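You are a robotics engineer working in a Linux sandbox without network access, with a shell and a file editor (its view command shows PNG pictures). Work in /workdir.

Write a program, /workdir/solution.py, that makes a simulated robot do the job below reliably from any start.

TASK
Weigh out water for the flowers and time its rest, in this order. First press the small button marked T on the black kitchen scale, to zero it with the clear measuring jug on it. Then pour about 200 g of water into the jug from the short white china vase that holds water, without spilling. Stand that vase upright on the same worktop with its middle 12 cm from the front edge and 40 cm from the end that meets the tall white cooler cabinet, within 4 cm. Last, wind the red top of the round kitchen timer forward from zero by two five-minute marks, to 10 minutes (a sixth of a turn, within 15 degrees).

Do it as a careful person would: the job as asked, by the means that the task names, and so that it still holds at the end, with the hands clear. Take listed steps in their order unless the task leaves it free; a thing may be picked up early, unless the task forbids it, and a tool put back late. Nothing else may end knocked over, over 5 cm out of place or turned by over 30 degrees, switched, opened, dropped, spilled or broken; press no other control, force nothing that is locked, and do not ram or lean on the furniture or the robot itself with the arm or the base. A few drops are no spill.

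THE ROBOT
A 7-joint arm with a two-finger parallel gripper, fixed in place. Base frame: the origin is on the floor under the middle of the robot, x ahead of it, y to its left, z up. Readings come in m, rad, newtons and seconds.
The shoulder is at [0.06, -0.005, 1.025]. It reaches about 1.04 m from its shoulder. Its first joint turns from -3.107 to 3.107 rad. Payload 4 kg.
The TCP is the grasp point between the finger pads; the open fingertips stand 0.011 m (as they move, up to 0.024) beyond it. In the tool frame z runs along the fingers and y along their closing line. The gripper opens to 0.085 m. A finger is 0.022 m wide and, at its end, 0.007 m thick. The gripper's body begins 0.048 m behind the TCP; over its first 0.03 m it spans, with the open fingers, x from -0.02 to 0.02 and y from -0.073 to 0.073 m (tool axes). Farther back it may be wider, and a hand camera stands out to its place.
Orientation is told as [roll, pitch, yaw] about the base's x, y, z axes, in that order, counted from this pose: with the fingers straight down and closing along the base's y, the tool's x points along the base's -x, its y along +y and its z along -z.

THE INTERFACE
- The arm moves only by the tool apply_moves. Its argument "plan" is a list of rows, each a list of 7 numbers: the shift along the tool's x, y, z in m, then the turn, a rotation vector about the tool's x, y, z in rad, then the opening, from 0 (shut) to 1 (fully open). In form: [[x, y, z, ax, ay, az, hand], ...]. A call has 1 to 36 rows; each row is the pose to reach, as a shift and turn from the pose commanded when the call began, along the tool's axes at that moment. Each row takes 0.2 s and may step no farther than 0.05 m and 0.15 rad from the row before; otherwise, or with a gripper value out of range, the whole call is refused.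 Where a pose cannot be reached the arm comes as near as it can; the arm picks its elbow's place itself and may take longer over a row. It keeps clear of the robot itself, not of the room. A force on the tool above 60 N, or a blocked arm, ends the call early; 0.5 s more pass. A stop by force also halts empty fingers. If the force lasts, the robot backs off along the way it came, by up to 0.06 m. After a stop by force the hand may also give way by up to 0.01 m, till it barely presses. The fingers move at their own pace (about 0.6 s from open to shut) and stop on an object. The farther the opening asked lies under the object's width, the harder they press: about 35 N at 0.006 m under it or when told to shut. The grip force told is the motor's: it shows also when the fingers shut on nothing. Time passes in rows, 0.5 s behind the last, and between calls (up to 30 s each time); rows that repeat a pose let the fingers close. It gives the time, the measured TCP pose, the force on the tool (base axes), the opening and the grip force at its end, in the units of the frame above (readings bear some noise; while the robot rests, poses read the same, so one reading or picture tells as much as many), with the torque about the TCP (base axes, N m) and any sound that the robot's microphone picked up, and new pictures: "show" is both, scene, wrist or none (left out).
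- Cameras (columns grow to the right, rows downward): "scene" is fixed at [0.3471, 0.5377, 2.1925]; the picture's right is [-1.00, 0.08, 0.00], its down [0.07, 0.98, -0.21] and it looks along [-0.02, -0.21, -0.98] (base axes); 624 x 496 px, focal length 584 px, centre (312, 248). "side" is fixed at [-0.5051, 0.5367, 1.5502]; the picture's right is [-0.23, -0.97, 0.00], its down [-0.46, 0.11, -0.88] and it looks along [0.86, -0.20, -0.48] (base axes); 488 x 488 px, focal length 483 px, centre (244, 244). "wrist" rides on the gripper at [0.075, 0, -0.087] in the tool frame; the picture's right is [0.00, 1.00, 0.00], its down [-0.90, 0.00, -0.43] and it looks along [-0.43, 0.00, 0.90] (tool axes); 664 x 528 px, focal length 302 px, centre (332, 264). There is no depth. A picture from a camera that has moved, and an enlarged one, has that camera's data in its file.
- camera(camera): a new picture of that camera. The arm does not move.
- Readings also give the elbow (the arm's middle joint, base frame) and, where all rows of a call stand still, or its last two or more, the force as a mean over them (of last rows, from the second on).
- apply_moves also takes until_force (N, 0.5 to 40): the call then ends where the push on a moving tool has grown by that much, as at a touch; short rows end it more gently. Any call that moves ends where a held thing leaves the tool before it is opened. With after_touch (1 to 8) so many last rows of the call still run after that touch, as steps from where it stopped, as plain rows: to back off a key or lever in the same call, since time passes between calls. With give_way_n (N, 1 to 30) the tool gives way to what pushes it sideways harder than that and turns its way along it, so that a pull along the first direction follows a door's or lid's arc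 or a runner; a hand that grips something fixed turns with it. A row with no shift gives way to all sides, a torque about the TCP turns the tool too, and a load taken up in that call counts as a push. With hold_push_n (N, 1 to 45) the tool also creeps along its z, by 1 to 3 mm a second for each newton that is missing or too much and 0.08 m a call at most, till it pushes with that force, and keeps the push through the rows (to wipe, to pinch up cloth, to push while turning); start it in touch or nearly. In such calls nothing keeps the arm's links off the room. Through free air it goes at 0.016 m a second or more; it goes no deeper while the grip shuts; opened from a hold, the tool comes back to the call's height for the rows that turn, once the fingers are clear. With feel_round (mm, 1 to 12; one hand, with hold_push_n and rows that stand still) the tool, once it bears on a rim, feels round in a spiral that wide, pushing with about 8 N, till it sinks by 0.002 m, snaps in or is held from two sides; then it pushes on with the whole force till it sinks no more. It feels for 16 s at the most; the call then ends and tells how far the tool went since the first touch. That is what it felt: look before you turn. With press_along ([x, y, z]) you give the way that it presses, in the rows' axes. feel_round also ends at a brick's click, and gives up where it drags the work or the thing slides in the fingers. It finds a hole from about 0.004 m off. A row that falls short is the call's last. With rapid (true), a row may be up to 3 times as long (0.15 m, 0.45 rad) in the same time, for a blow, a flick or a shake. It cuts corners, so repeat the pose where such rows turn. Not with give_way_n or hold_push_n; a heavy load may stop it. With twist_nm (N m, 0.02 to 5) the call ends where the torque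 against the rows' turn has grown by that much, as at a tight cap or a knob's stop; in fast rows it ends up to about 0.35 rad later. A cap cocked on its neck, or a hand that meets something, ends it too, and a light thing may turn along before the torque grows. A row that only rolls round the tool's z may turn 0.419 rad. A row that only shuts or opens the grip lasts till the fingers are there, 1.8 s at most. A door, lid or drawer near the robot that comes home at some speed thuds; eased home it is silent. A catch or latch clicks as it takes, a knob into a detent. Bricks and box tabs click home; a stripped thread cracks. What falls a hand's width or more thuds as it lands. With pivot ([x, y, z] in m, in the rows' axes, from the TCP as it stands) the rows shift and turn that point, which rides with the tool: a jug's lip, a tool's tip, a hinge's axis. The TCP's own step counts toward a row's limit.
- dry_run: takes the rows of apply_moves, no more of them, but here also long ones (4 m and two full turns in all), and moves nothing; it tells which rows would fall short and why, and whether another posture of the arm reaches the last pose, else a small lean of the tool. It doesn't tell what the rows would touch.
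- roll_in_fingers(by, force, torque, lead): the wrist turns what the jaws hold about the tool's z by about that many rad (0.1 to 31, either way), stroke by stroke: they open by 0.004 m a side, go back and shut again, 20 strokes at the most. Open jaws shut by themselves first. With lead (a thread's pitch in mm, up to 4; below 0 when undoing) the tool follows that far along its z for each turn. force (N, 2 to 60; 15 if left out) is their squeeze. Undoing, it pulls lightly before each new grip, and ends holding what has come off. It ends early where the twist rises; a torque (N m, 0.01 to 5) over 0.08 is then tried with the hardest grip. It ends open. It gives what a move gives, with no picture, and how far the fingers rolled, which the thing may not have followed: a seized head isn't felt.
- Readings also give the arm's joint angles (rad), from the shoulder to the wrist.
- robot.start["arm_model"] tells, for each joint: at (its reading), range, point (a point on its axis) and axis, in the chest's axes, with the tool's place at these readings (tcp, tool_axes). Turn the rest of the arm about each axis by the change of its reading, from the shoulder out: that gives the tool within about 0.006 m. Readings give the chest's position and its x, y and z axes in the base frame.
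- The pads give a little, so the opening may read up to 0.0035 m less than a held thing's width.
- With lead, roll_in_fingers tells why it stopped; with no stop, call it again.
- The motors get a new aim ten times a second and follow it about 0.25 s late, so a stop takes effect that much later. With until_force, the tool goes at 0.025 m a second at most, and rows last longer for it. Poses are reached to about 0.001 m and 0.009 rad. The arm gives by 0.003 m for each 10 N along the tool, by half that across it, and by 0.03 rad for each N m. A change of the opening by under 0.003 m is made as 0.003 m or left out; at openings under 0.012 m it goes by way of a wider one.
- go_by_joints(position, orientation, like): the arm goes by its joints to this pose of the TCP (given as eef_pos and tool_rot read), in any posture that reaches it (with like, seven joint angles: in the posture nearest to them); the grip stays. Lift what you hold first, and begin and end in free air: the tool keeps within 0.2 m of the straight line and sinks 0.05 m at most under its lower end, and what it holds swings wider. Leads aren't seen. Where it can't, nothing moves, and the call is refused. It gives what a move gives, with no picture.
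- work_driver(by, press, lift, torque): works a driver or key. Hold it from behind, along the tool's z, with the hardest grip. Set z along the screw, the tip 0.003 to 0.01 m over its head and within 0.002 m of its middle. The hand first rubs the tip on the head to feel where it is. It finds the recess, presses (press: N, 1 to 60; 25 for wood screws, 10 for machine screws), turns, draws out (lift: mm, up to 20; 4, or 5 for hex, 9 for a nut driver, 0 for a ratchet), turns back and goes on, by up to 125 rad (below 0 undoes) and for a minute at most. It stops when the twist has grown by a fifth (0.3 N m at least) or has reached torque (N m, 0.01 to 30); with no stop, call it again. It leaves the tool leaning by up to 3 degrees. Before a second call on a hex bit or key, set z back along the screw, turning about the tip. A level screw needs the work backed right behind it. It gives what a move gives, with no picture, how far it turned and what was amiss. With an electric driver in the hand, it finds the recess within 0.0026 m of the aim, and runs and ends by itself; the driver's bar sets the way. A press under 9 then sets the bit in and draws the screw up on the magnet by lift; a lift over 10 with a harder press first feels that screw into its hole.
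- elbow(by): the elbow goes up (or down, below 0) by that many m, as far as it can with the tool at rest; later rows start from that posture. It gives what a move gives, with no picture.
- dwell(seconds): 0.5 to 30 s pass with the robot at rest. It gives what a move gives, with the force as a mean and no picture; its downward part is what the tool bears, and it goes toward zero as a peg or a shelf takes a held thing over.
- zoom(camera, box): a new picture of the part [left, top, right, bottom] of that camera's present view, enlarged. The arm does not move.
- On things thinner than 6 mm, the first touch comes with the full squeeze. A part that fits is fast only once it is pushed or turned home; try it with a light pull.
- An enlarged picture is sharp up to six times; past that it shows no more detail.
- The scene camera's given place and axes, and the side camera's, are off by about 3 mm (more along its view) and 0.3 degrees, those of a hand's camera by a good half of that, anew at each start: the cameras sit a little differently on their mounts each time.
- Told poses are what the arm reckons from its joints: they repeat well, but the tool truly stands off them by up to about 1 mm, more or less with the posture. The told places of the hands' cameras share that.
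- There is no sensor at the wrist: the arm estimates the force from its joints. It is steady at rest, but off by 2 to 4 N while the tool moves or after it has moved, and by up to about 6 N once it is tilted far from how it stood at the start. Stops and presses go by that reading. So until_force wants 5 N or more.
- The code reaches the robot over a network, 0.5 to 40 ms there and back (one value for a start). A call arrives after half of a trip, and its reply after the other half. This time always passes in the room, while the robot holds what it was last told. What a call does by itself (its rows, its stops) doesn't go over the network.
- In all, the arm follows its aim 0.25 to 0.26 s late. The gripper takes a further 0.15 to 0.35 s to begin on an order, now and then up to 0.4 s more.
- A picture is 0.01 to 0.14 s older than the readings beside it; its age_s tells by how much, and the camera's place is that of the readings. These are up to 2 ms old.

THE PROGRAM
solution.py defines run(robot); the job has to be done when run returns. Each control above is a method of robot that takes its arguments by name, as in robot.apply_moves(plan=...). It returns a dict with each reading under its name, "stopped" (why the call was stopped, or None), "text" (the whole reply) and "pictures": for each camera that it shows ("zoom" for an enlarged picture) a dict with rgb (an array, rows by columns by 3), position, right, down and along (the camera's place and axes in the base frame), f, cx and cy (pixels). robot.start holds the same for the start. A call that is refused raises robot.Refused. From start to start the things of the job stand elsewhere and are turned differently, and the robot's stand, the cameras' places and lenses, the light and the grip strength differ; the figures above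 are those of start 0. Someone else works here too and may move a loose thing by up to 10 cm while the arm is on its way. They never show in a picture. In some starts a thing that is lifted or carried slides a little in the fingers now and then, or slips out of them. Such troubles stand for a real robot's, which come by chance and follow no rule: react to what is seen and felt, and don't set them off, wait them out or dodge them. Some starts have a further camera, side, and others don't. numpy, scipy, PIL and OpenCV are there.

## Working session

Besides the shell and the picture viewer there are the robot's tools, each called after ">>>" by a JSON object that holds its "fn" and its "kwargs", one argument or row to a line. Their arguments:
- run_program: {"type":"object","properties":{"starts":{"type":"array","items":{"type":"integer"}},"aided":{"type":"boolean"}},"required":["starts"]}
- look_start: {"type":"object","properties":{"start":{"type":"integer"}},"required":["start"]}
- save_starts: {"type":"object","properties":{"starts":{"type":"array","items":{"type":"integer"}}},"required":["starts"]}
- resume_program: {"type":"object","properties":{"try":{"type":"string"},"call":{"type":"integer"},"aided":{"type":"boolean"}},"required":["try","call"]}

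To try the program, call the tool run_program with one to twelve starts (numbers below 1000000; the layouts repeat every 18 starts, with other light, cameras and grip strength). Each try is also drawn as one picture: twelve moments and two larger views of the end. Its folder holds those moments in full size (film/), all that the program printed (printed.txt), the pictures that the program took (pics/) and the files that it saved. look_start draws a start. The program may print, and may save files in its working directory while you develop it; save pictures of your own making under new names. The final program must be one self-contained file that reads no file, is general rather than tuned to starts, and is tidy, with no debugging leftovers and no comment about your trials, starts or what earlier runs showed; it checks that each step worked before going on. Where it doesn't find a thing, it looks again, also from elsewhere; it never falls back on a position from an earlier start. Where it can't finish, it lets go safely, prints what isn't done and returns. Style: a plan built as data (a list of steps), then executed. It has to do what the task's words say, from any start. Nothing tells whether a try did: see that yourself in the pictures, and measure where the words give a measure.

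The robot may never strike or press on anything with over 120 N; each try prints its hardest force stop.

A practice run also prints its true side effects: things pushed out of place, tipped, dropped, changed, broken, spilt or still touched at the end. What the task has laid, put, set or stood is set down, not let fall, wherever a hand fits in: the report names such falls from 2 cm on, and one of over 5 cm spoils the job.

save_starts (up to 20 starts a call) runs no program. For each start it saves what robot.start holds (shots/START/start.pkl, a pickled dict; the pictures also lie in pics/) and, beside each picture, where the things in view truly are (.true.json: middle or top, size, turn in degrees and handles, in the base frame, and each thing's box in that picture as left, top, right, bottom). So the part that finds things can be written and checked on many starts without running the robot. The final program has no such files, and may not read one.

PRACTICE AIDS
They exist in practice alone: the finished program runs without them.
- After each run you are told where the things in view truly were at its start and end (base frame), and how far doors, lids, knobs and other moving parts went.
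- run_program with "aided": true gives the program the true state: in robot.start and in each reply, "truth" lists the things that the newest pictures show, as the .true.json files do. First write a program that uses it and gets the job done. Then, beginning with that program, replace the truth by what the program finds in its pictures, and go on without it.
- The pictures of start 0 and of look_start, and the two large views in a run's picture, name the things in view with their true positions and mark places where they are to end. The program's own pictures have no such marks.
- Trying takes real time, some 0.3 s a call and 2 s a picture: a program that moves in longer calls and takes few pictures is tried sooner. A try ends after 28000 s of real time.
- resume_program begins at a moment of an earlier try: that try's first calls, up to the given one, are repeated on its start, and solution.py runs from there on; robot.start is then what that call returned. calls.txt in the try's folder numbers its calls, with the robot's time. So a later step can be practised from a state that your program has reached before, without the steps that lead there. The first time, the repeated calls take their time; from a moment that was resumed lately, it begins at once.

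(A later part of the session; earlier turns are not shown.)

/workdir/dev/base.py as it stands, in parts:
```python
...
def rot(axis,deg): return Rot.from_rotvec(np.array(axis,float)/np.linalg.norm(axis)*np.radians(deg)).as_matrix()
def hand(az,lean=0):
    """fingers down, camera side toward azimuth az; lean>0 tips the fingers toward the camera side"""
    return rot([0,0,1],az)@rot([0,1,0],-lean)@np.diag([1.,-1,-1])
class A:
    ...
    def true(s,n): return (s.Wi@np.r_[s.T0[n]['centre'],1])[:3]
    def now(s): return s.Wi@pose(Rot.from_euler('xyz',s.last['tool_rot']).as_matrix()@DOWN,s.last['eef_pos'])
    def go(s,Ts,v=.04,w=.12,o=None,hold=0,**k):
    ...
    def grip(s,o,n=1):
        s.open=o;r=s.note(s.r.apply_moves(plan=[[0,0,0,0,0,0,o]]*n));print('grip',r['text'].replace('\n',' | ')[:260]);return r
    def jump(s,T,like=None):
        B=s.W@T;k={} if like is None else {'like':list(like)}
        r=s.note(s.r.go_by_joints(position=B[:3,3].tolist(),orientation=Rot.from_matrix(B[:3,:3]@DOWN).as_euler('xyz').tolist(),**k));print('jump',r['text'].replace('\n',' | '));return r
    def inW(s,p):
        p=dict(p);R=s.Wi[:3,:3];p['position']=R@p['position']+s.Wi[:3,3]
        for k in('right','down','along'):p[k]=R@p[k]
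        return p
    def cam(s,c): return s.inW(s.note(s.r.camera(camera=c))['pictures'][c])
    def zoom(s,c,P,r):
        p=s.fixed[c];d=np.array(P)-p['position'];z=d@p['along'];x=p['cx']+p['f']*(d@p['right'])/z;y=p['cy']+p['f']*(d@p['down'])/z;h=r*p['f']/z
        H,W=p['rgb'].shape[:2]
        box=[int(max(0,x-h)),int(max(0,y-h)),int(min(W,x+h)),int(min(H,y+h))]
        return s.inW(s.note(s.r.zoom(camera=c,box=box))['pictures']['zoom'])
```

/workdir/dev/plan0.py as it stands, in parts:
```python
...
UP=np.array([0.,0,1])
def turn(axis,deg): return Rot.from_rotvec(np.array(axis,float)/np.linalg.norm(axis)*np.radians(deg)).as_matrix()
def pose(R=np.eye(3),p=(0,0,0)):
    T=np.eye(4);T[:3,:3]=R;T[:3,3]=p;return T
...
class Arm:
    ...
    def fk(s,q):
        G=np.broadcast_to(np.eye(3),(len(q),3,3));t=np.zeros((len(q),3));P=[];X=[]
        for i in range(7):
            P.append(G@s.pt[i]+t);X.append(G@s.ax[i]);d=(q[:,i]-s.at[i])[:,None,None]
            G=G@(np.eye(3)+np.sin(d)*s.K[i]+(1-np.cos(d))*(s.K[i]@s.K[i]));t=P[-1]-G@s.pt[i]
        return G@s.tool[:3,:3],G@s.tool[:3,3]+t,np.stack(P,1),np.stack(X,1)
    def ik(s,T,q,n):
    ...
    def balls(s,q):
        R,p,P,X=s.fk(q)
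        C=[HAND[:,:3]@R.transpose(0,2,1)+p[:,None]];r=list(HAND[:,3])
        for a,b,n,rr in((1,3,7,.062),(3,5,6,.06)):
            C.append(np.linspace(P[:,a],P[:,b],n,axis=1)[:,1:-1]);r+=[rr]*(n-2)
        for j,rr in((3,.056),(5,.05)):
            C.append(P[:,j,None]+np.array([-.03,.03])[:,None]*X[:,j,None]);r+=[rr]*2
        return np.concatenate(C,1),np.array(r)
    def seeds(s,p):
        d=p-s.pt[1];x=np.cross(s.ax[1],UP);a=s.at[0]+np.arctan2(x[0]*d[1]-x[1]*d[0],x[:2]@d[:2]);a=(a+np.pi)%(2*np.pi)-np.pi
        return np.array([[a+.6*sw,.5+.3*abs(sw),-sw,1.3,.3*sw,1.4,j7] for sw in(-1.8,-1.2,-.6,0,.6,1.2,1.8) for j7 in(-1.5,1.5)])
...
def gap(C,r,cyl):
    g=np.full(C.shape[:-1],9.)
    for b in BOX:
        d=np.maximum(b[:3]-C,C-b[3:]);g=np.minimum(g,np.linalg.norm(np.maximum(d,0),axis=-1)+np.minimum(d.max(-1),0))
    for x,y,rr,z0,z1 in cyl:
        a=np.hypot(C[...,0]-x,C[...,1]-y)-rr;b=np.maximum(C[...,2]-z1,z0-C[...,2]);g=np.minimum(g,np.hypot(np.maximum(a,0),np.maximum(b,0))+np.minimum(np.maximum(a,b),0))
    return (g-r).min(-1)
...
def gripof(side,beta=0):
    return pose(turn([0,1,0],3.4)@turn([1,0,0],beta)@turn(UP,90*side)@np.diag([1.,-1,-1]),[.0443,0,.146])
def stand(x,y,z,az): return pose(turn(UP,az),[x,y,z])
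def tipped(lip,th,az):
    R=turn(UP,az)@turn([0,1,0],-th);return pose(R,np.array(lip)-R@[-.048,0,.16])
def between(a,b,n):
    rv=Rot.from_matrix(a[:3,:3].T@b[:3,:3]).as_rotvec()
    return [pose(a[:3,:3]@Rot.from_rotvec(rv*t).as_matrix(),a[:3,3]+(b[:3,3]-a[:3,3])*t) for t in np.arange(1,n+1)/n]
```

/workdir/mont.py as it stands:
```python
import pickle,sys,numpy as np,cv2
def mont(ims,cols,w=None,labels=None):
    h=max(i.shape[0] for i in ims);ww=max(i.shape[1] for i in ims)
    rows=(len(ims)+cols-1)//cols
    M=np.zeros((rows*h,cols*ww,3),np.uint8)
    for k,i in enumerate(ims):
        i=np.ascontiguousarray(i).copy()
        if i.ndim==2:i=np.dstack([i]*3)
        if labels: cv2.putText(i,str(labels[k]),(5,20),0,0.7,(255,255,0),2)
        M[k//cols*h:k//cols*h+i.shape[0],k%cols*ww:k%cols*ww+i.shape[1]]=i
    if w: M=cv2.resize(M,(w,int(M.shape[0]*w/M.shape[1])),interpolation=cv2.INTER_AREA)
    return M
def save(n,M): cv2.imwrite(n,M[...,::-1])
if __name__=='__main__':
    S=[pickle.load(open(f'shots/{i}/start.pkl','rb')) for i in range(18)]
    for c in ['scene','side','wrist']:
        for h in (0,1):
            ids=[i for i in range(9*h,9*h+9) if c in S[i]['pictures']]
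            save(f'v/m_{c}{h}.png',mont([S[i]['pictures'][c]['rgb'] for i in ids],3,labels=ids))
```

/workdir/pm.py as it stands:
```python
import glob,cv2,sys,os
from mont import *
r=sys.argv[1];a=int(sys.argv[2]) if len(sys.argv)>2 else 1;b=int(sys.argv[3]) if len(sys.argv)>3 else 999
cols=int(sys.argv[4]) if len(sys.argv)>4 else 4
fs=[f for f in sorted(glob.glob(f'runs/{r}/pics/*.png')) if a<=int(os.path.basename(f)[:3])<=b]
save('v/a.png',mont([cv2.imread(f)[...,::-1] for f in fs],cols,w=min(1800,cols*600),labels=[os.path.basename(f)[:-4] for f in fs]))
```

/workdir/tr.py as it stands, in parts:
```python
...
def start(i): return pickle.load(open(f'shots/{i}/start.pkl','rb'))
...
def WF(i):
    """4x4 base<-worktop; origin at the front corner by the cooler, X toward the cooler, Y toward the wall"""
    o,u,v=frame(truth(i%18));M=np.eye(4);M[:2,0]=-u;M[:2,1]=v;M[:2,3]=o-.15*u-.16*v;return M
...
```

```bash
cd /workdir; cat > dev/e4.py <<'E'
J=np.array([-.15,.178,1.073])
def lipat(th,az,s=.01):
    a=np.radians(max(0,87-th));return J+turn(UP,az)@[s,0,(.072-s)*np.tan(a)+.018/np.cos(a)]
def vase(a):
    t=a.T0['china posy vase'];T=a.now();c=a.true('china posy vase')
    print('   vase',c,'tilt',t['tilt'],'in hand',T[:3,:3].T@(c-T[:3,3]),'tool tilt',np.degrees(np.arccos(-T[2,2])).round(1),{k:v for k,v in t.items() if k not in('name','centre','size','yaw','tilt','foot_top_z')})
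def run(robot):
    a=A(robot);a.fixed={c:a.inW(p) for c,p in robot.start['pictures'].items()};M=Arm(robot.start,a.Wi)
    H=rot([1,0,0],15)@hand(180)
    T=pose(H,[-.095,.04,1.10]);q=M.seeds(T[:3,3]);q,e=M.ik(np.tile(T,(len(q),1,1)),q,40);q=q[e<.002];q=q[np.argmin(abs(q[:,2]))]
    a.jump(T,q);a.grip(0)
    a.go(pose(H,[-.095,.074,.94]-.024*H[:,2]))
    a.go(pose(H,[-.095,.074,.92]-.024*H[:,2]),v=.002,until_force=6)
    a.go(pose(H,[-.095,.04,1.1]));a.go(pose(H,[-.3,.04,1.15]))
    v=a.true('china posy vase');G=gripof(1)
    V=[stand(v[0],v[1],.97,0),stand(v[0],v[1],.91,0),stand(v[0],v[1],.94,0),stand(-.36,.043,.96,0),tipped(lipat(45,0)-[0,.135,0],45,0),tipped(lipat(45,0),45,0),tipped(lipat(85,0),85,0)]
    P=[V[0]@G]+[x@G for p,n in zip(V,V[1:]) for x in between(p,n,8)]
    q=M.seeds(P[0][:3,3]);N=len(q);q0,e=M.ik(np.tile(P[0],(N,1,1)),q,40);q=q0;sc=np.where(e<.002,9.,-9)
    for T in P:
        q,e=M.ik(np.tile(T,(N,1,1)),q,3);C,r=M.balls(q);sc=np.minimum(sc,np.minimum(np.minimum(q-M.lo,M.hi-q).min(1)/10,gap(C,r,[])))-(e>.002)
    print(sc);k=sc.argmax();print(q0[k],q[k])
    a.jump(P[0],q0[k]);a.grip(.5);a.cam('wrist');a.go(P[8],v=.02,hold=1);a.grip(.15);a.grip(0)
    a.go(P[9:17],v=.01);a.go(P[17:41],v=.02,w=.06);a.cam('side');vase(a)
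    D=[-.15,.075,.93]
    for th in range(49,85,3):
        a.go(tipped(lipat(th,0),th,0)@G,v=.005,w=.015)
        a.zoom('side',[-.12,.15,1.06],.17);vase(a);a.r.dwell(seconds=2);a.zoom('side',D,.045)
        if th==70:a.zoom('scene',D,.1);a.cam('wrist')
E
cat dev/base.py dev/plan0.py dev/e4.py > solution.py
```

```text
(no output)
```

>>> {"fn": "run_program", "kwargs": {
  "starts": [0],
  "aided": true
}}

```text
start 0: the program ran to its end; ended at 97 s after 66 calls; force stops 0; side effects: dirty vase tipped; dirty vase is still touched; picture: runs/006_start0/film.png
truly, at the start (base frame, m): kitchen scale tare button middle [0.544, 0.098, 0.929], slid to -0.0 (shut 0.0, open 0.002); china posy vase middle [0.285, 0.438, 0.99], turned -177.0 degrees; measuring jug middle [0.568, 0.221, 1.0], turned 135.0 degrees; dial middle [0.211, 0.661, 0.958], turned to 0.0 degrees (shut 0.0, open 355.0); kitchen scale middle [0.566, 0.198, 0.919], turned -45.0 degrees; flower cooler door middle [0.824, -0.261, 0.956], turned to 0.0 degrees (shut 0.0, open 112.0)
truly, at the end (base frame, m): kitchen scale tare button middle [0.544, 0.098, 0.929], slid to -0.0 (shut 0.0, open 0.002); china posy vase middle [0.648, 0.14, 1.13], turned -145.0 degrees; measuring jug middle [0.568, 0.221, 1.0], turned 135.0 degrees; right sink unit worktop top [0.509, 0.464, 0.91], turned -45.0 degrees; dial middle [0.211, 0.661, 0.958], turned to 0.0 degrees (shut 0.0, open 355.0); kitchen scale middle [0.566, 0.198, 0.919], turned -45.0 degrees; kettle lid middle [0.806, 0.399, 1.125], turned to -0.0 degrees (shut 0.0, open 82.0); kettle middle [0.779, 0.392, 1.024], turned -165.0 degrees; kettle switch middle [0.731, 0.479, 0.948], turned to 0.0 degrees (shut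 0.0, open 14.0); kettle base middle [0.809, 0.401, 0.921], turned -165.0 degrees; lid middle [0.58, 0.552, 0.998], turned -45.0 degrees; flower food tin middle [0.58, 0.552, 0.95], turned -45.0 degrees
truly, parts that move: kitchen scale tare button slides from 0 (shut) to 2 (open) mm: -0 at the start, -0 to 1.6 on the way, -0 at the end; dial turns from 0 (shut) to 355 (open) degrees: 0 at the start, 0 to 0 on the way, 0 at the end; flower cooler door turns from 0 (shut) to 112 (open) degrees: 0 at the start, 0 to 0 on the way, 0 at the end; kettle lid turns from 0 (shut) to 82 (open) degrees: -0 at the start, -0 to -0 on the way, -0 at the end; top sink unit drawer slides from 0 (shut) to 475 (open) mm: 0 at the start, 0 to 0 on the way, 0 at the end; kettle switch turns from 0 (shut) to 14 (open) degrees: 0 at the start, 0 to 0 on the way, 0 at the end; second sink unit drawer slides from 0 (shut) to 475 (open) mm: 0 at the start, 0 to 0 on the way, 0 at the end
55, 1.487, 0.002] F [2.0, 0.0, -8.6] [0.17, 0.29, -0.23] g 0.0061 33.6
   vase [-0.0455  0.1772  1.123 ] tilt 56 in hand [-0.0007 -0.042   0.0716] tool tilt 54.5 {}
t 66.3 at [-0.0828  0.1779  1.1978] err [ 0.0002 -0.0001  0.0006] [0.002  0.0003 0.0022] q [0.742, 0.501, 0.007, 1.164, 1.007, 1.475, -0.054] F [2.4, 0.4, -8.8] [0.12, 0.46, -0.54] g 0.0061 34.4
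   vase [-0.0448  0.1779  1.124 ] tilt 60 in hand [-0.0002 -0.0419  0.0717] tool tilt 57.6 {}
t 70.2 at [-0.0869  0.1784  1.1946] err [ 0.0001  0.0004 -0.0011] [-0.005   0.0017 -0.0048] q [0.773, 0.513, 0.021, 1.197, 1.052, 1.482, -0.105] F [1.6, -1.0, -8.3] [0.46, 0.42, -0.21] g 0.0061 34.5
   vase [-0.0455  0.1772  1.123 ] tilt 62 in hand [-0.0006 -0.042   0.0713] tool tilt 60.5 {}
t 74.1 at [-0.0908  0.1777  1.1944] err [ 0.0002 -0.0003  0.0002] [ 0.005  -0.003   0.0002] q [0.805, 0.51, 0.035, 1.255, 1.107, 1.47, -0.171] F [1.6, -0.2, -8.3] [0.34, 0.32, -0.21] g 0.0061 34.6
   vase [-0.0455  0.1772  1.125 ] tilt 66 in hand [-0.0009 -0.0422  0.0713] tool tilt 63.8 {}
t 78.0 at [-0.0953  0.1782  1.1928] err [-0.      0.0002  0.0001] [-0.004   0.0014  0.0022] q [0.833, 0.522, 0.045, 1.283, 1.147, 1.478, -0.211] F [2.0, -0.6, -8.0] [0.29, 0.42, -0.47] g 0.0061 34.2
   vase [-0.0462  0.1779  1.126 ] tilt 68 in hand [-0.0001 -0.0417  0.0716] tool tilt 66.5 {}
t 82.0 at [-0.0997  0.178   1.1919] err [-0.0001  0.      0.0007] [ 0.002  -0.0022  0.0032] q [0.862, 0.531, 0.059, 1.326, 1.196, 1.484, -0.272] F [1.5, -0.7, -6.9] [0.42, 0.47, -0.24] g 0.0061 34.6
   vase [-0.0469  0.1772  1.128 ] tilt 72 in hand [-0.0011 -0.0416  0.0717] tool tilt 69.7 {}
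t 86.0 at [-0.1041  0.1782  1.1889] err [ 0.      0.0002 -0.0007] [ 0.002   0.0021 -0.0018] q [0.887, 0.546, 0.073, 1.353, 1.232, 1.497, -0.323] F [1.1, 0.2, -6.0] [0.48, 0.48, -0.26] g 0.0061 34.2
   vase [-0.0483  0.1772  1.127 ] tilt 74 in hand [-0.001  -0.0423  0.0718] tool tilt 72.5 {}
t 89.9 at [-0.1088  0.1774  1.1885] err [-0.0001 -0.0006  0.0007] [-0.002  -0.0025 -0.0018] q [0.915, 0.562, 0.087, 1.386, 1.274, 1.517, -0.372] F [2.2, 0.4, -6.0] [0.19, 0.34, -0.55] g 0.0061 34.0
   vase [-0.0505  0.1765  1.13  ] tilt 78 in hand [-0.0007 -0.0423  0.0709] tool tilt 75.7 {}
t 94.0 at [-0.1134  0.1779  1.1851] err [-0.0001 -0.0001 -0.0008] [ 0.002  -0.0002  0.0002] q [0.937, 0.581, 0.099, 1.415, 1.311, 1.529, -0.424] F [1.8, 0.1, -5.4] [0.19, 0.29, -0.28] g 0.0061 33.8
   vase [-0.0512  0.1772  1.13  ] tilt 81 in hand [-0.0008 -0.0417  0.0719] tool tilt 78.6 {}
```

```bash
cd /workdir; grep -n "vase\|jump\|^\[" runs/006_start0/printed.txt | cut -c1-200 | head -14; python3 pm.py 006_start0 1 999 6; cat runs/006_start0/calls.txt | sed -n 10,24p
```

```text
1:jump time_s: 15.3 | eef_pos: [0.5201, 0.0741, 1.1003] | tool_rot: [0.26, 0.001, -0.789] | ft_force: [1.0, 0.7, -1.0] | wrist_torque: [-0.17, 0.1, -0.15] | grip_width: 0.0853 | gripper_force: 0.1 | j
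8:[-58.       0.       0.0211   0.0168   0.0251   0.0214   0.0269   0.0234   0.0254   0.0252  -1.     -55.     -13.     -53.    ]
9:[ 0.8019  0.4154 -0.2834  1.1264  0.0559  1.5982 -0.2739] [ 0.9472  0.6014  0.092   1.4401  1.3548  1.5573 -0.4712]
10:jump time_s: 31.8 | eef_pos: [0.3166, 0.4064, 1.1156] | tool_rot: [-0.058, 0.0, -2.36] | ft_force: [2.8, -0.5, -1.4] | wrist_torque: [0.13, 0.41, 0.03] | grip_width: 0.0 | gripper_force: 28.4 | joi
17:   vase [-0.0476  0.1779  1.123 ] tilt 43 in hand [-0.001  -0.042   0.0721] tool tilt 41.1 {}
19:   vase [-0.0476  0.1765  1.125 ] tilt 47 in hand [-0.0011 -0.0419  0.0716] tool tilt 45.4 {}
21:   vase [-0.0462  0.1779  1.124 ] tilt 50 in hand [-0.0005 -0.0421  0.0712] tool tilt 48.5 {}
23:   vase [-0.0455  0.1772  1.123 ] tilt 54 in hand [-0.0004 -0.0419  0.0718] tool tilt 51.9 {}
25:   vase [-0.0455  0.1772  1.123 ] tilt 56 in hand [-0.0007 -0.042   0.0716] tool tilt 54.5 {}
27:   vase [-0.0448  0.1779  1.124 ] tilt 60 in hand [-0.0002 -0.0419  0.0717] tool tilt 57.6 {}
29:   vase [-0.0455  0.1772  1.123 ] tilt 62 in hand [-0.0006 -0.042   0.0713] tool tilt 60.5 {}
31:   vase [-0.0455  0.1772  1.125 ] tilt 66 in hand [-0.0009 -0.0422  0.0713] tool tilt 63.8 {}
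33:   vase [-0.0462  0.1779  1.126 ] tilt 68 in hand [-0.0001 -0.0417  0.0716] tool tilt 66.5 {}
35:   vase [-0.0469  0.1772  1.128 ] tilt 72 in hand [-0.0011 -0.0416  0.0717] tool tilt 69.7 {}
10 35.2 s apply_moves
11 36.4 s apply_moves
12 37.5 s apply_moves
13 39.6 s apply_moves
14 47.4 s apply_moves
15 48.7 s apply_moves
16 48.7 s camera
17 50.5 s apply_moves
18 50.5 s zoom
19 53.0 s dwell
20 53.0 s zoom
21 54.4 s apply_moves
22 54.4 s zoom
23 56.9 s dwell
24 57.0 s zoom
```

View /workdir/v/a.png

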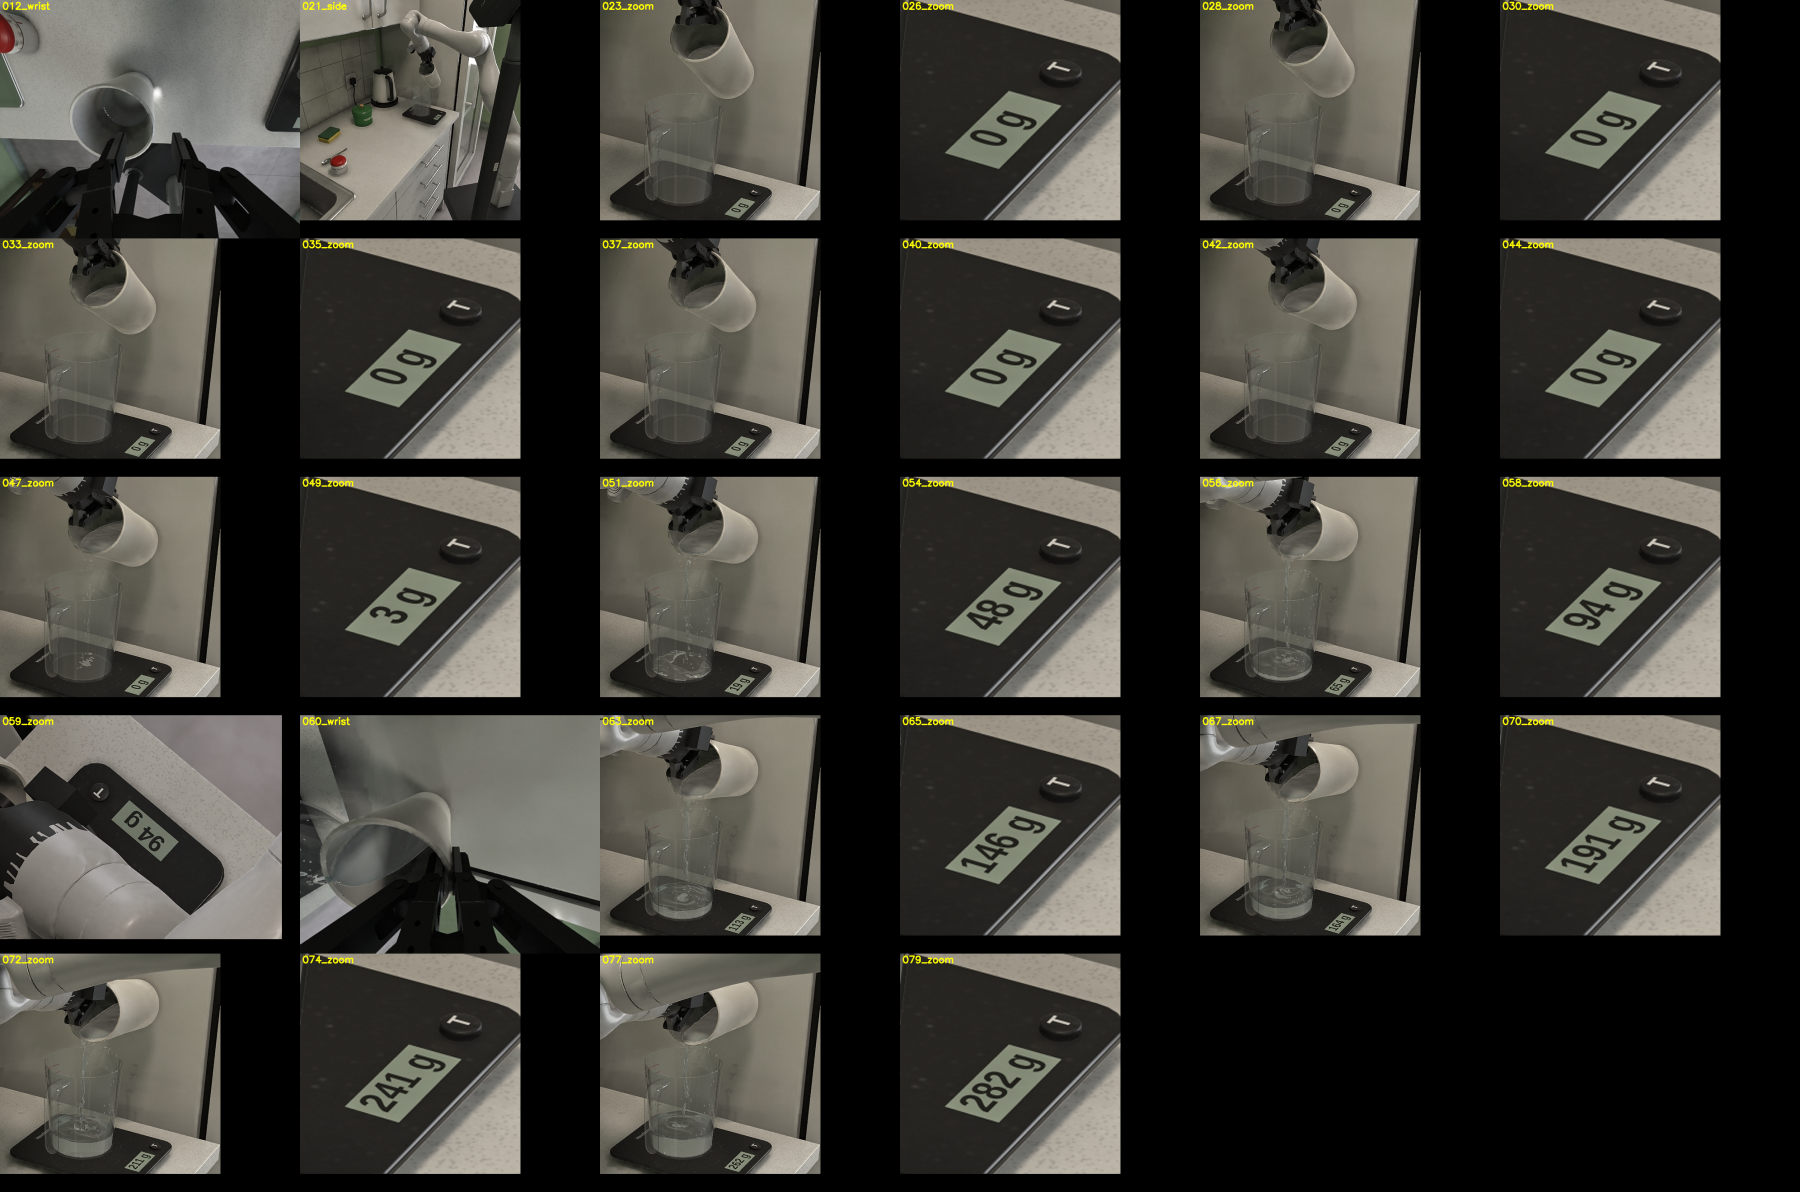

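```bash
cd /workdir; cat > dev/e5.py <<'E'
def st(a):
    a.cam('wrist');d=a.T0['dial'];t=a.T0.get('kitchen timer',{})
    print('   dial',d['now'],a.true('dial'),'base',t.get('yaw'),t.get('centre'),t.get('tilt'))
def run(robot):
    a=A(robot);a.fixed={c:a.inW(p) for c,p in robot.start['pictures'].items()};M=Arm(robot.start,a.Wi)
    d=a.true('dial');far=np.linalg.norm(d[:2]-M.pt[1,:2])>.72
    az=np.degrees(np.arctan2(*(d-M.pt[1])[1::-1]));lean=42 if far else 15
    def at(z,k,back=0):
        H=hand(az+k,lean);return pose(H,[d[0],d[1],z]-H[:,2]*(.008+back))
    T=at(.96,30,.12);q=M.seeds(T[:3,3]);q,e=M.ik(np.tile(T,(len(q),1,1)),q,40);q=q[e<.002];q=q[np.argmin(abs(q[:,2])+abs(q[:,6]))]
    a.jump(T,q);st(a)
    z=.961
    a.go(at(z,30),v=.02,hold=1);st(a);a.zoom('side',d,.07)
    a.grip(.66);st(a);a.zoom('side',d,.07)
    for k in (20,10,0,-10,-20,-30):
        a.go(at(z,k),w=.06);st(a)
    a.zoom('side',d,.07);a.grip(1);st(a);a.go(at(z,-30,.1));st(a);a.r.dwell(seconds=30);st(a);a.zoom('side',d,.07)
E
cat dev/base.py dev/plan0.py dev/e5.py > solution.py
```

```text
(no output)
```

>>> {"fn": "run_program", "kwargs": {
  "starts": [6,15],
  "aided": true
}}

```text
start 6: the program ran to its end; ended at 54 s after 28 calls; force stops 0; side effects: none; picture: runs/007_start6/film.png
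truly, at the start (base frame, m): kitchen scale tare button middle [0.579, 0.063, 0.929], slid to -0.0 (shut 0.0, open 0.002); china posy vase middle [0.356, 0.431, 0.99], turned -124.0 degrees; measuring jug middle [0.603, 0.186, 1.0], turned 135.0 degrees; right sink unit worktop top [0.545, 0.428, 0.91], turned -45.0 degrees; dial middle [0.274, 0.616, 0.958], turned to 0.0 degrees (shut 0.0, open 355.0); kitchen scale middle [0.601, 0.163, 0.919], turned -45.0 degrees
truly, at the end (base frame, m): kitchen scale tare button middle [0.579, 0.063, 0.929], slid to -0.0 (shut 0.0, open 0.002); china posy vase middle [0.356, 0.431, 0.99], turned -124.0 degrees; measuring jug middle [0.603, 0.186, 1.0], turned 135.0 degrees; right sink unit worktop top [0.545, 0.428, 0.91], turned -45.0 degrees; dial middle [0.274, 0.616, 0.958], turned to 13.8 degrees (shut 0.0, open 355.0); kitchen timer middle [0.274, 0.616, 0.927], turned -179.0 degrees; teaspoon middle [0.339, 0.651, 0.917], turned 135.0 degrees; sponge middle [0.502, 0.686, 0.926]; vase cupboard light button middle [0.313, 0.723, 1.406], slid to -0.0 (shut 0.0, open 0.002); lid middle [0.615, 0.516, 0.998], turned -45.0 degrees; flower food tin middle [0.615, 0.516, 0.95], turned -45.0 degrees
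truly, parts that move: kitchen scale tare button slides from 0 (shut) to 2 (open) mm: -0 at the start, -0 to -0 on the way, -0 at the end; dial turns from 0 (shut) to 355 (open) degrees: 0 at the start, 0 to 17.2 on the way, 13.8 at the end; vase cupboard light button slides from 0 (shut) to 2 (open) mm: -0 at the start, -0 to -0 on the way, -0 at the end
torque: [0.0, 0.43, 0.08] | grip_width: 0.0621 | gripper_force: 26.1 | joint angles: [1.077, 0.73, -0.183, 
   dial 0.0 [-0.7017  0.2494  0.958 ] base -136.0 [0.274, 0.616, 0.927] 0
t 15.0 at [-0.6999  0.248   0.9688] err [0.0003 0.0001 0.0001] [-0.0026  0.0001  0.0009] q [1.141, 0.705, -0.091, 1.119, -0.042, 1.079, 0.391] F [1.3, 0.2, -0.8] [0.04, 0.29, -0.01] g 0.0621 26.1
   dial 5.0 [-0.7017  0.2494  0.958 ] base -141.0 [0.274, 0.616, 0.927] 0
t 16.2 at [-0.7011  0.2477  0.9687] err [-0.0006  0.0001 -0.    ] [-0.0018  0.0011 -0.0005] q [1.197, 0.691, -0.028, 1.141, -0.037, 1.051, 0.201] F [0.9, 0.2, -0.7] [0.04, 0.15, -0.09] g 0.0621 26.4
   dial 8.6 [-0.7024  0.2501  0.958 ] base -147.0 [0.274, 0.617, 0.927] 0
t 17.3 at [-0.6998  0.2475  0.9689] err [ 0.001  -0.      0.0002] [ 0.0028 -0.0008 -0.002 ] q [1.255, 0.682, 0.04, 1.157, -0.026, 1.038, 0.01] F [0.9, 0.1, 0.8] [-0.05, 0.09, -0.05] g 0.0621 26.4
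   dial 11.6 [-0.701   0.2501  0.958 ] base -154.0 [0.275, 0.616, 0.927] 0
t 18.5 at [-0.7016  0.2475  0.9688] err [-0.0005  0.0001  0.0001] [ 0.0034 -0.0041  0.0027] q [1.316, 0.689, 0.105, 1.145, -0.016, 1.052, -0.18] F [0.5, 0.3, 0.8] [-0.22, 0.21, 0.04] g 0.0621 26.6
   dial 14.3 [-0.7024  0.2501  0.958 ] base -162.0 [0.274, 0.617, 0.927] 0
t 19.6 at [-0.7018  0.2474  0.9686] err [-0.0003  0.0001 -0.0001] [-0.0001  0.0029 -0.0037] q [1.367, 0.702, 0.168, 1.126, -0.017, 1.075, -0.368] F [0.3, -0.1, 0.6] [-0.05, 0.07, 0.05] g 0.0621 26.2
   dial 16.0 [-0.7024  0.2501  0.958 ] base -170.0 [0.274, 0.617, 0.927] 0
t 20.8 at [-0.7018  0.2471  0.9686] err [ 0.     -0.0002 -0.0001] [0.0005 0.0038 0.0001] q [1.414, 0.719, 0.227, 1.098, -0.016, 1.112, -0.55] F [1.4, -1.0, -0.1] [0.06, 0.26, -0.07] g 0.0621 26.7
   dial 17.1 [-0.7017  0.2494  0.958 ] base -179.0 [0.274, 0.616, 0.927] 0
grip time_s: 22.0 | eef_pos: [0.2723, 0.6144, 0.9686] | tool_rot: [-0.004, 0.262, -2.438] | ft_force: [1.3, -0.5, -0.6] | mean force: [1.32, -0.53, -0.58] | wrist_torque: [0.06, 0.22, -0.08] | grip_width: 0.0848 | gripper_force: 0.0 | joint angles: [1.414, 0.719, 0
   dial 17.0 [-0.7017  0.2494  0.958 ] base -179.0 [0.274, 0.616, 0.927] 0
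t 23.1 at [-0.7036  0.2214  1.0659] err [ 0.0003 -0.0001  0.0006] [ 0.001  -0.003   0.0003] q [1.436, 0.628, 0.227, 0.951, 0.009, 1.351, -0.562] F [2.4, -0.2, 0.0] [0.09, 0.49, 0.13] g 0.0848 0.0
   dial 16.9 [-0.7017  0.2494  0.958 ] base -179.0 [0.274, 0.616, 0.927] 0
   dial 13.8 [-0.7017  0.2494  0.958 ] base -179.0 [0.274, 0.616, 0.927] 0

start 15: the program ran to its end; ended at 51 s after 31 calls; force stops 0; side effects: none; picture: runs/007_start15/film.png
truly, at the start (base frame, m): kitchen scale tare button middle [0.544, 0.098, 0.929], slid to -0.0 (shut 0.0, open 0.002); china posy vase middle [0.301, 0.486, 0.99], turned 169.0 degrees; measuring jug middle [0.568, 0.221, 1.0], turned 135.0 degrees; right sink unit worktop top [0.509, 0.464, 0.91], turned -45.0 degrees; dial middle [0.349, 0.796, 0.958], turned to 0.0 degrees (shut 0.0, open 355.0); kitchen scale middle [0.566, 0.198, 0.919], turned -45.0 degrees; flower cooler door middle [0.824, -0.261, 0.956], turned to 0.0 degrees (shut 0.0, open 112.0)
truly, at the end (base frame, m): kitchen scale tare button middle [0.544, 0.098, 0.929], slid to -0.0 (shut 0.0, open 0.002); china posy vase middle [0.301, 0.486, 0.99], turned 169.0 degrees; measuring jug middle [0.568, 0.221, 1.0], turned 135.0 degrees; right sink unit worktop top [0.509, 0.464, 0.91], turned -45.0 degrees; dial middle [0.349, 0.796, 0.958], turned to 0.0 degrees (shut 0.0, open 355.0); kitchen scale middle [0.566, 0.198, 0.919], turned -45.0 degrees; top sink unit drawer middle [0.504, 0.379, 0.787], slid to 0.0 (shut 0.0, open 0.475); lid middle [0.58, 0.552, 0.998], turned -45.0 degrees; flower food tin middle [0.58, 0.552, 0.95], turned -45.0 degrees; kettle switch middle [0.731, 0.479, 0.948], turned to 0.0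 degrees (shut 0.0, open 14.0); second sink unit drawer middle [0.504, 0.379, 0.641], slid to 0.0 (shut 0.0, open 0.475); kettle middle [0.779, 0.392, 1.024], turned -165.0 degrees; kettle base middle [0.809, 0.401, 0.921], turned -165.0 degrees; teaspoon middle [0.304, 0.686, 0.917], turned 135.0 degrees; kettle lid middle [0.806, 0.399, 1.125], turned to -0.0 degrees (shut 0.0, open 82.0); sponge middle [0.467, 0.721, 0.926]
truly, parts that move: kitchen scale tare button slides from 0 (shut) to 2 (open) mm: -0 at the start, -0 to -0 on the way, -0 at the end; dial turns from 0 (shut) to 355 (open) degrees: 0 at the start, 0 to 0 on the way, 0 at the end; flower cooler door turns from 0 (shut) to 112 (open) degrees: 0 at the start, 0 to 0 on the way, -0 at the end; top sink unit drawer slides from 0 (shut) to 475 (open) mm: 0 at the start, 0 to 0 on the way, 0 at the end; kettle switch turns from 0 (shut) to 14 (open) degrees: 0 at the start, 0 to 0 on the way, 0 at the end; kettle lid turns from 0 (shut) to 82 (open) degrees: -0 at the start, -0 to -0 on the way, -0 at the end; second sink unit drawer slides from 0 (shut) to 475 (open) mm: 0 at the start, 0 to 0 on the way, 0 at the end
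ime_s: 11.0 | eef_pos: [0.4391, 0.3128, 1.0338] | tool_rot: [0.157, 0.272, 0.007] | ft_force: [0.0, -0.8, -0.3] | mean force: [0.01, -0.72, -0.27] | wrist_torque: [0.15, 0.04, -0.31] | grip_width: 0.0565 | gripper_force: 0.0 | joint angles: [1.134, 0.927, 1.5
   dial 0.0 [-0.7264  0.4297  0.958 ] base None None None
t 11.9 at [-0.3227  0.1525  1.0326] err [ 0.4    -0.2734  0.0657] [ 0.166  -0.507   1.4606] q [1.138, 0.925, 1.55, 1.227, -1.091, 2.046, -3.06] F [0.1, -0.5, -0.3] [0.14, -0.01, -0.17] g 0.0561 0.0
   dial 0.0 [-0.7264  0.4297  0.958 ] base None None None
t 12.7 at [-0.324   0.1528  1.0318] err [ 0.3994 -0.2725  0.0649] [ 0.1218 -0.5318  1.6229] q [1.143, 0.927, 1.552, 1.232, -1.093, 2.042, -3.067] F [0.6, -0.5, -0.7] [0.18, 0.12, -0.14] g 0.0561 0.0
   dial 0.0 [-0.7264  0.4297  0.958 ] base None None None
t 13.5 at [-0.3252  0.1527  1.0304] err [ 0.399  -0.2721  0.0635] [ 0.075  -0.5545  1.7938] q [1.148, 0.937, 1.573, 1.237, -1.105, 2.053, -3.061] F [-0.1, 0.3, -0.5] [-0.22, -0.02, -0.29] g 0.0561 0.0
   dial 0.0 [-0.7264  0.4297  0.958 ] base None None None
t 14.4 at [-0.3269  0.1531  1.03  ] err [ 0.3982 -0.2714  0.0631] [ 0.0337 -0.5791  1.9515] q [1.154, 0.934, 1.573, 1.25, -1.11, 2.046, -3.065] F [0.0, 0.3, -0.6] [-0.04, -0.05, -0.11] g 0.0561 0.1
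   dial 0.0 [-0.7264  0.4297  0.958 ] base None None None
t 15.9 at [-0.3274  0.1417  1.0222] err [ 0.3985 -0.2827  0.0553] [-0.0163 -0.5908  2.053 ] q [1.18, 0.937, 1.607, 1.346, -1.117, 2.026, -3.058] F [-0.2, -0.3, -0.1] [0.03, -0.05, -0.15] g 0.0561 0.0
   dial 0.0 [-0.7264  0.4297  0.958 ] base None None None
t 17.9 at [-0.331   0.1101  1.003 ] err [ 0.3959 -0.3142  0.0361] [-0.0642 -0.5615  2.0395] q [1.237, 0.942, 1.686, 1.576, -1.131, 1.991, -3.06] F [0.7, -0.5, -1.9] [0.15, 0.15, 0.09] g 0.0565 0.0
   dial 0.0 [-0.7264  0.4297  0.958 ] base None None None
grip time_s: 19.3 | eef_pos: [0.4028, 0.2898, 1.0028] | tool_rot: [0.227, 0.314, -0.239] | ft_force: [0.5, -0.2, -2.1] | mean force: [0.54, -0.26, -2.05] | wrist_torque: [0.06, 0.13, 0.02] | grip_width: 0.0853 | gripper_force: 0.1 | joint angles: [1.229, 0.942, 1.6
   dial 0.0 [-0.7264  0.4297  0.958 ] base None None None
t 20.1 at [-0.335   0.1123  1.0023] err [ 0.3975 -0.2453 -0.039 ] [-0.0595 -0.5533  2.0139] q [1.236, 0.988, 1.744, 1.585, -1.178, 2.049, -3.061] F [-1.2, -1.3, -1.4] [0.04, -0.27, -0.31] g 0.0853 0.0
   dial 0.0 [-0.7264  0.4297  0.958 ] base None None None
   dial 0.0 [-0.7264  0.4297  0.958 ] base None None None
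```

```bash
cd /workdir; head -4 runs/007_start15/printed.txt | cut -c1-900; python3 pm.py 007_start6 1 999 5
```

```text
jump time_s: 4.3 | eef_pos: [0.5451, -0.0431, 1.1079] | tool_rot: [-0.136, -0.033, 0.96] | ft_force: [-1.1, -1.6, -0.1] | wrist_torque: [0.08, -0.27, -0.06] | grip_width: 0.0853 | gripper_force: 0.2 | joint angles: [0.194, 0.321, 0.384, 1.297, -0.091, 1.407, -2.011] | elbow: [0.1939, 0.0209, 1.4231] | chest position: [0.0004, 0.0001, 1.0249] | chest axes: [[1.0, 0.0007, 0.0], [-0.0007, 1.0, 0.0002], [0.0, -0.0002, 1.0]] | stops so far: 1 | stopped: the arm was blocked (hand on something outside); the commanded pose is now the measured one
   dial 0.0 [-0.7264  0.4297  0.958 ] base None None None
t 9.7 at [-0.3211  0.1516  1.0338] err [ 0.4009 -0.275   0.0669] [ 0.1944 -0.4799  1.295 ] q [1.134, 0.927, 1.552, 1.216, -1.086, 2.054, -3.063] F [0.0, -0.6, -0.2] [0.13, 0.04, -0.33] g 0.0853 0.1
   dial 0.0 [-0.7264  0.4297  0.958 ] base None None None
```

View /workdir/v/a.png

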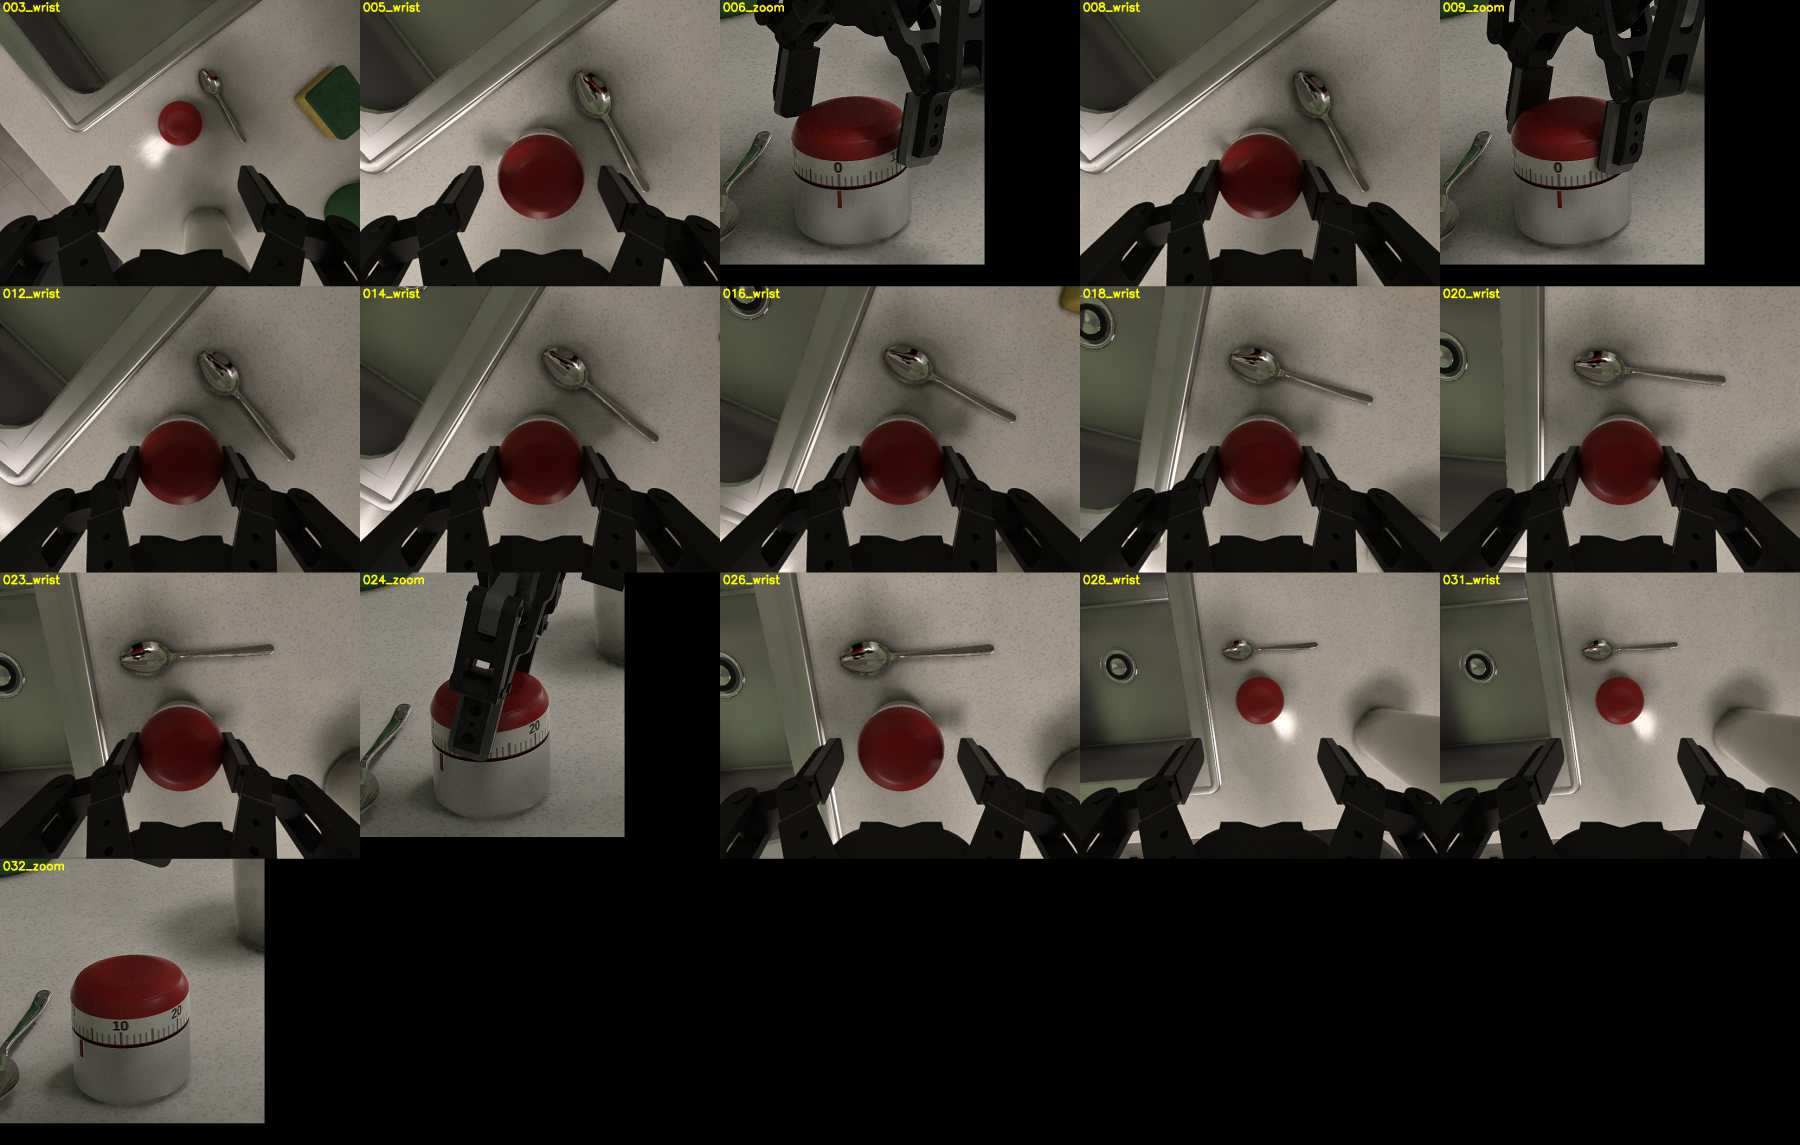

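```bash
cd /workdir; cat > t.py <<'E'
exec(open('dev/base.py').read());exec(open('dev/plan0.py').read())
import tr
s=tr.start(15);M=Arm(s,np.linalg.inv(tr.WF(15)));d=np.array([-.7264,.4297,.958])
az=np.degrees(np.arctan2(*(d-M.pt[1])[1::-1]));H=hand(az+30,42);T=pose(H,[d[0],d[1],.96]-H[:,2]*.128)
q=M.seeds(T[:3,3]);q,e=M.ik(np.tile(T,(len(q),1,1)),q,40);q=q[e<.002];q=q[np.argmin(abs(q[:,2])+abs(q[:,6]))]
st=np.array([0.194, 0.321, 0.384, 1.297, -0.091, 1.407, -2.011])
print(q,(st-M.at)/(q-M.at))
Q=np.linspace(M.at,q,21);print(gap(*M.balls(Q),[]),gap(*M.balls(st[None]),[]));print(M.fk(Q)[1][::4])
E
python3 t.py
cat > dev/e6.py <<'E'
def st(a):
    a.cam('wrist');d=a.T0['dial'];t=a.T0.get('kitchen timer',{})
    print('   dial',d['now'],a.true('dial'),'base',t.get('yaw'),t.get('centre'),t.get('tilt'))
def run(robot):
    a=A(robot);a.fixed={c:a.inW(p) for c,p in robot.start['pictures'].items()};M=Arm(robot.start,a.Wi)
    T=a.now();T[:3,3]=[-.35,0,1.17];a.go(T)
    d=a.true('dial');far=np.linalg.norm(d[:2]-M.pt[1,:2])>.72
    az=np.degrees(np.arctan2(*(d-M.pt[1])[1::-1]));lean=45 if far else 15
    def at(z,k,back=0):
        H=hand(az+k,lean);return pose(H,[d[0],d[1],z]-H[:,2]*(.008+back))
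    T=at(.96,30,.16);q=M.seeds(T[:3,3]);q,e=M.ik(np.tile(T,(len(q),1,1)),q,40);q=q[e<.002];q=q[np.argmin(abs(q[:,2])+abs(q[:,6]))]
    if a.jump(T,q)['stopped']:return
    z=.961
    a.go(at(z,30),v=.02,hold=1);st(a)
    a.grip(.6);st(a);a.zoom('side',d,.07)
    k=dict(hold_push_n=12,press_along=(a.now()[:3,:3].T@[0,0,-1]).tolist())
    r=a.go(a.now(),hold=4,**k);st(a);print(r['text'][-200:])
    dz=a.now()[2,3]-at(z,30)[2,3]
    r=a.go([at(z+dz,j) for j in range(25,-35,-5)],w=.06,**k);st(a);print(r['text'][-200:])
    a.zoom('side',d,.07);a.grip(1);st(a);a.go(at(z,-30,.1));st(a)
E
cat dev/base.py dev/plan0.py dev/e6.py > solution.py
```

```text
[ 0.9903  0.7914  0.0311  0.8924 -0.6253  0.9823  1.0015] [ 0.1656  0.014   0.1928 -0.1714 -0.0981  0.3346  0.1941]
[ 0.0187  0.0204  0.009  -0.0096  0.0062  0.0203  0.0329  0.0485  0.0674  0.094   0.0779  0.0637  0.053   0.0459  0.0426  0.0427  0.0455  0.0503  0.0566  0.0638  0.0718] [-0.0016]
[[ 0.0166 -0.1223  1.1295]
 [-0.0223  0.0415  1.1079]
 [-0.122   0.1914  1.0882]
 [-0.2728  0.3063  1.0721]
 [-0.4576  0.3715  1.061 ]
 [-0.6561  0.3808  1.0551]]
```

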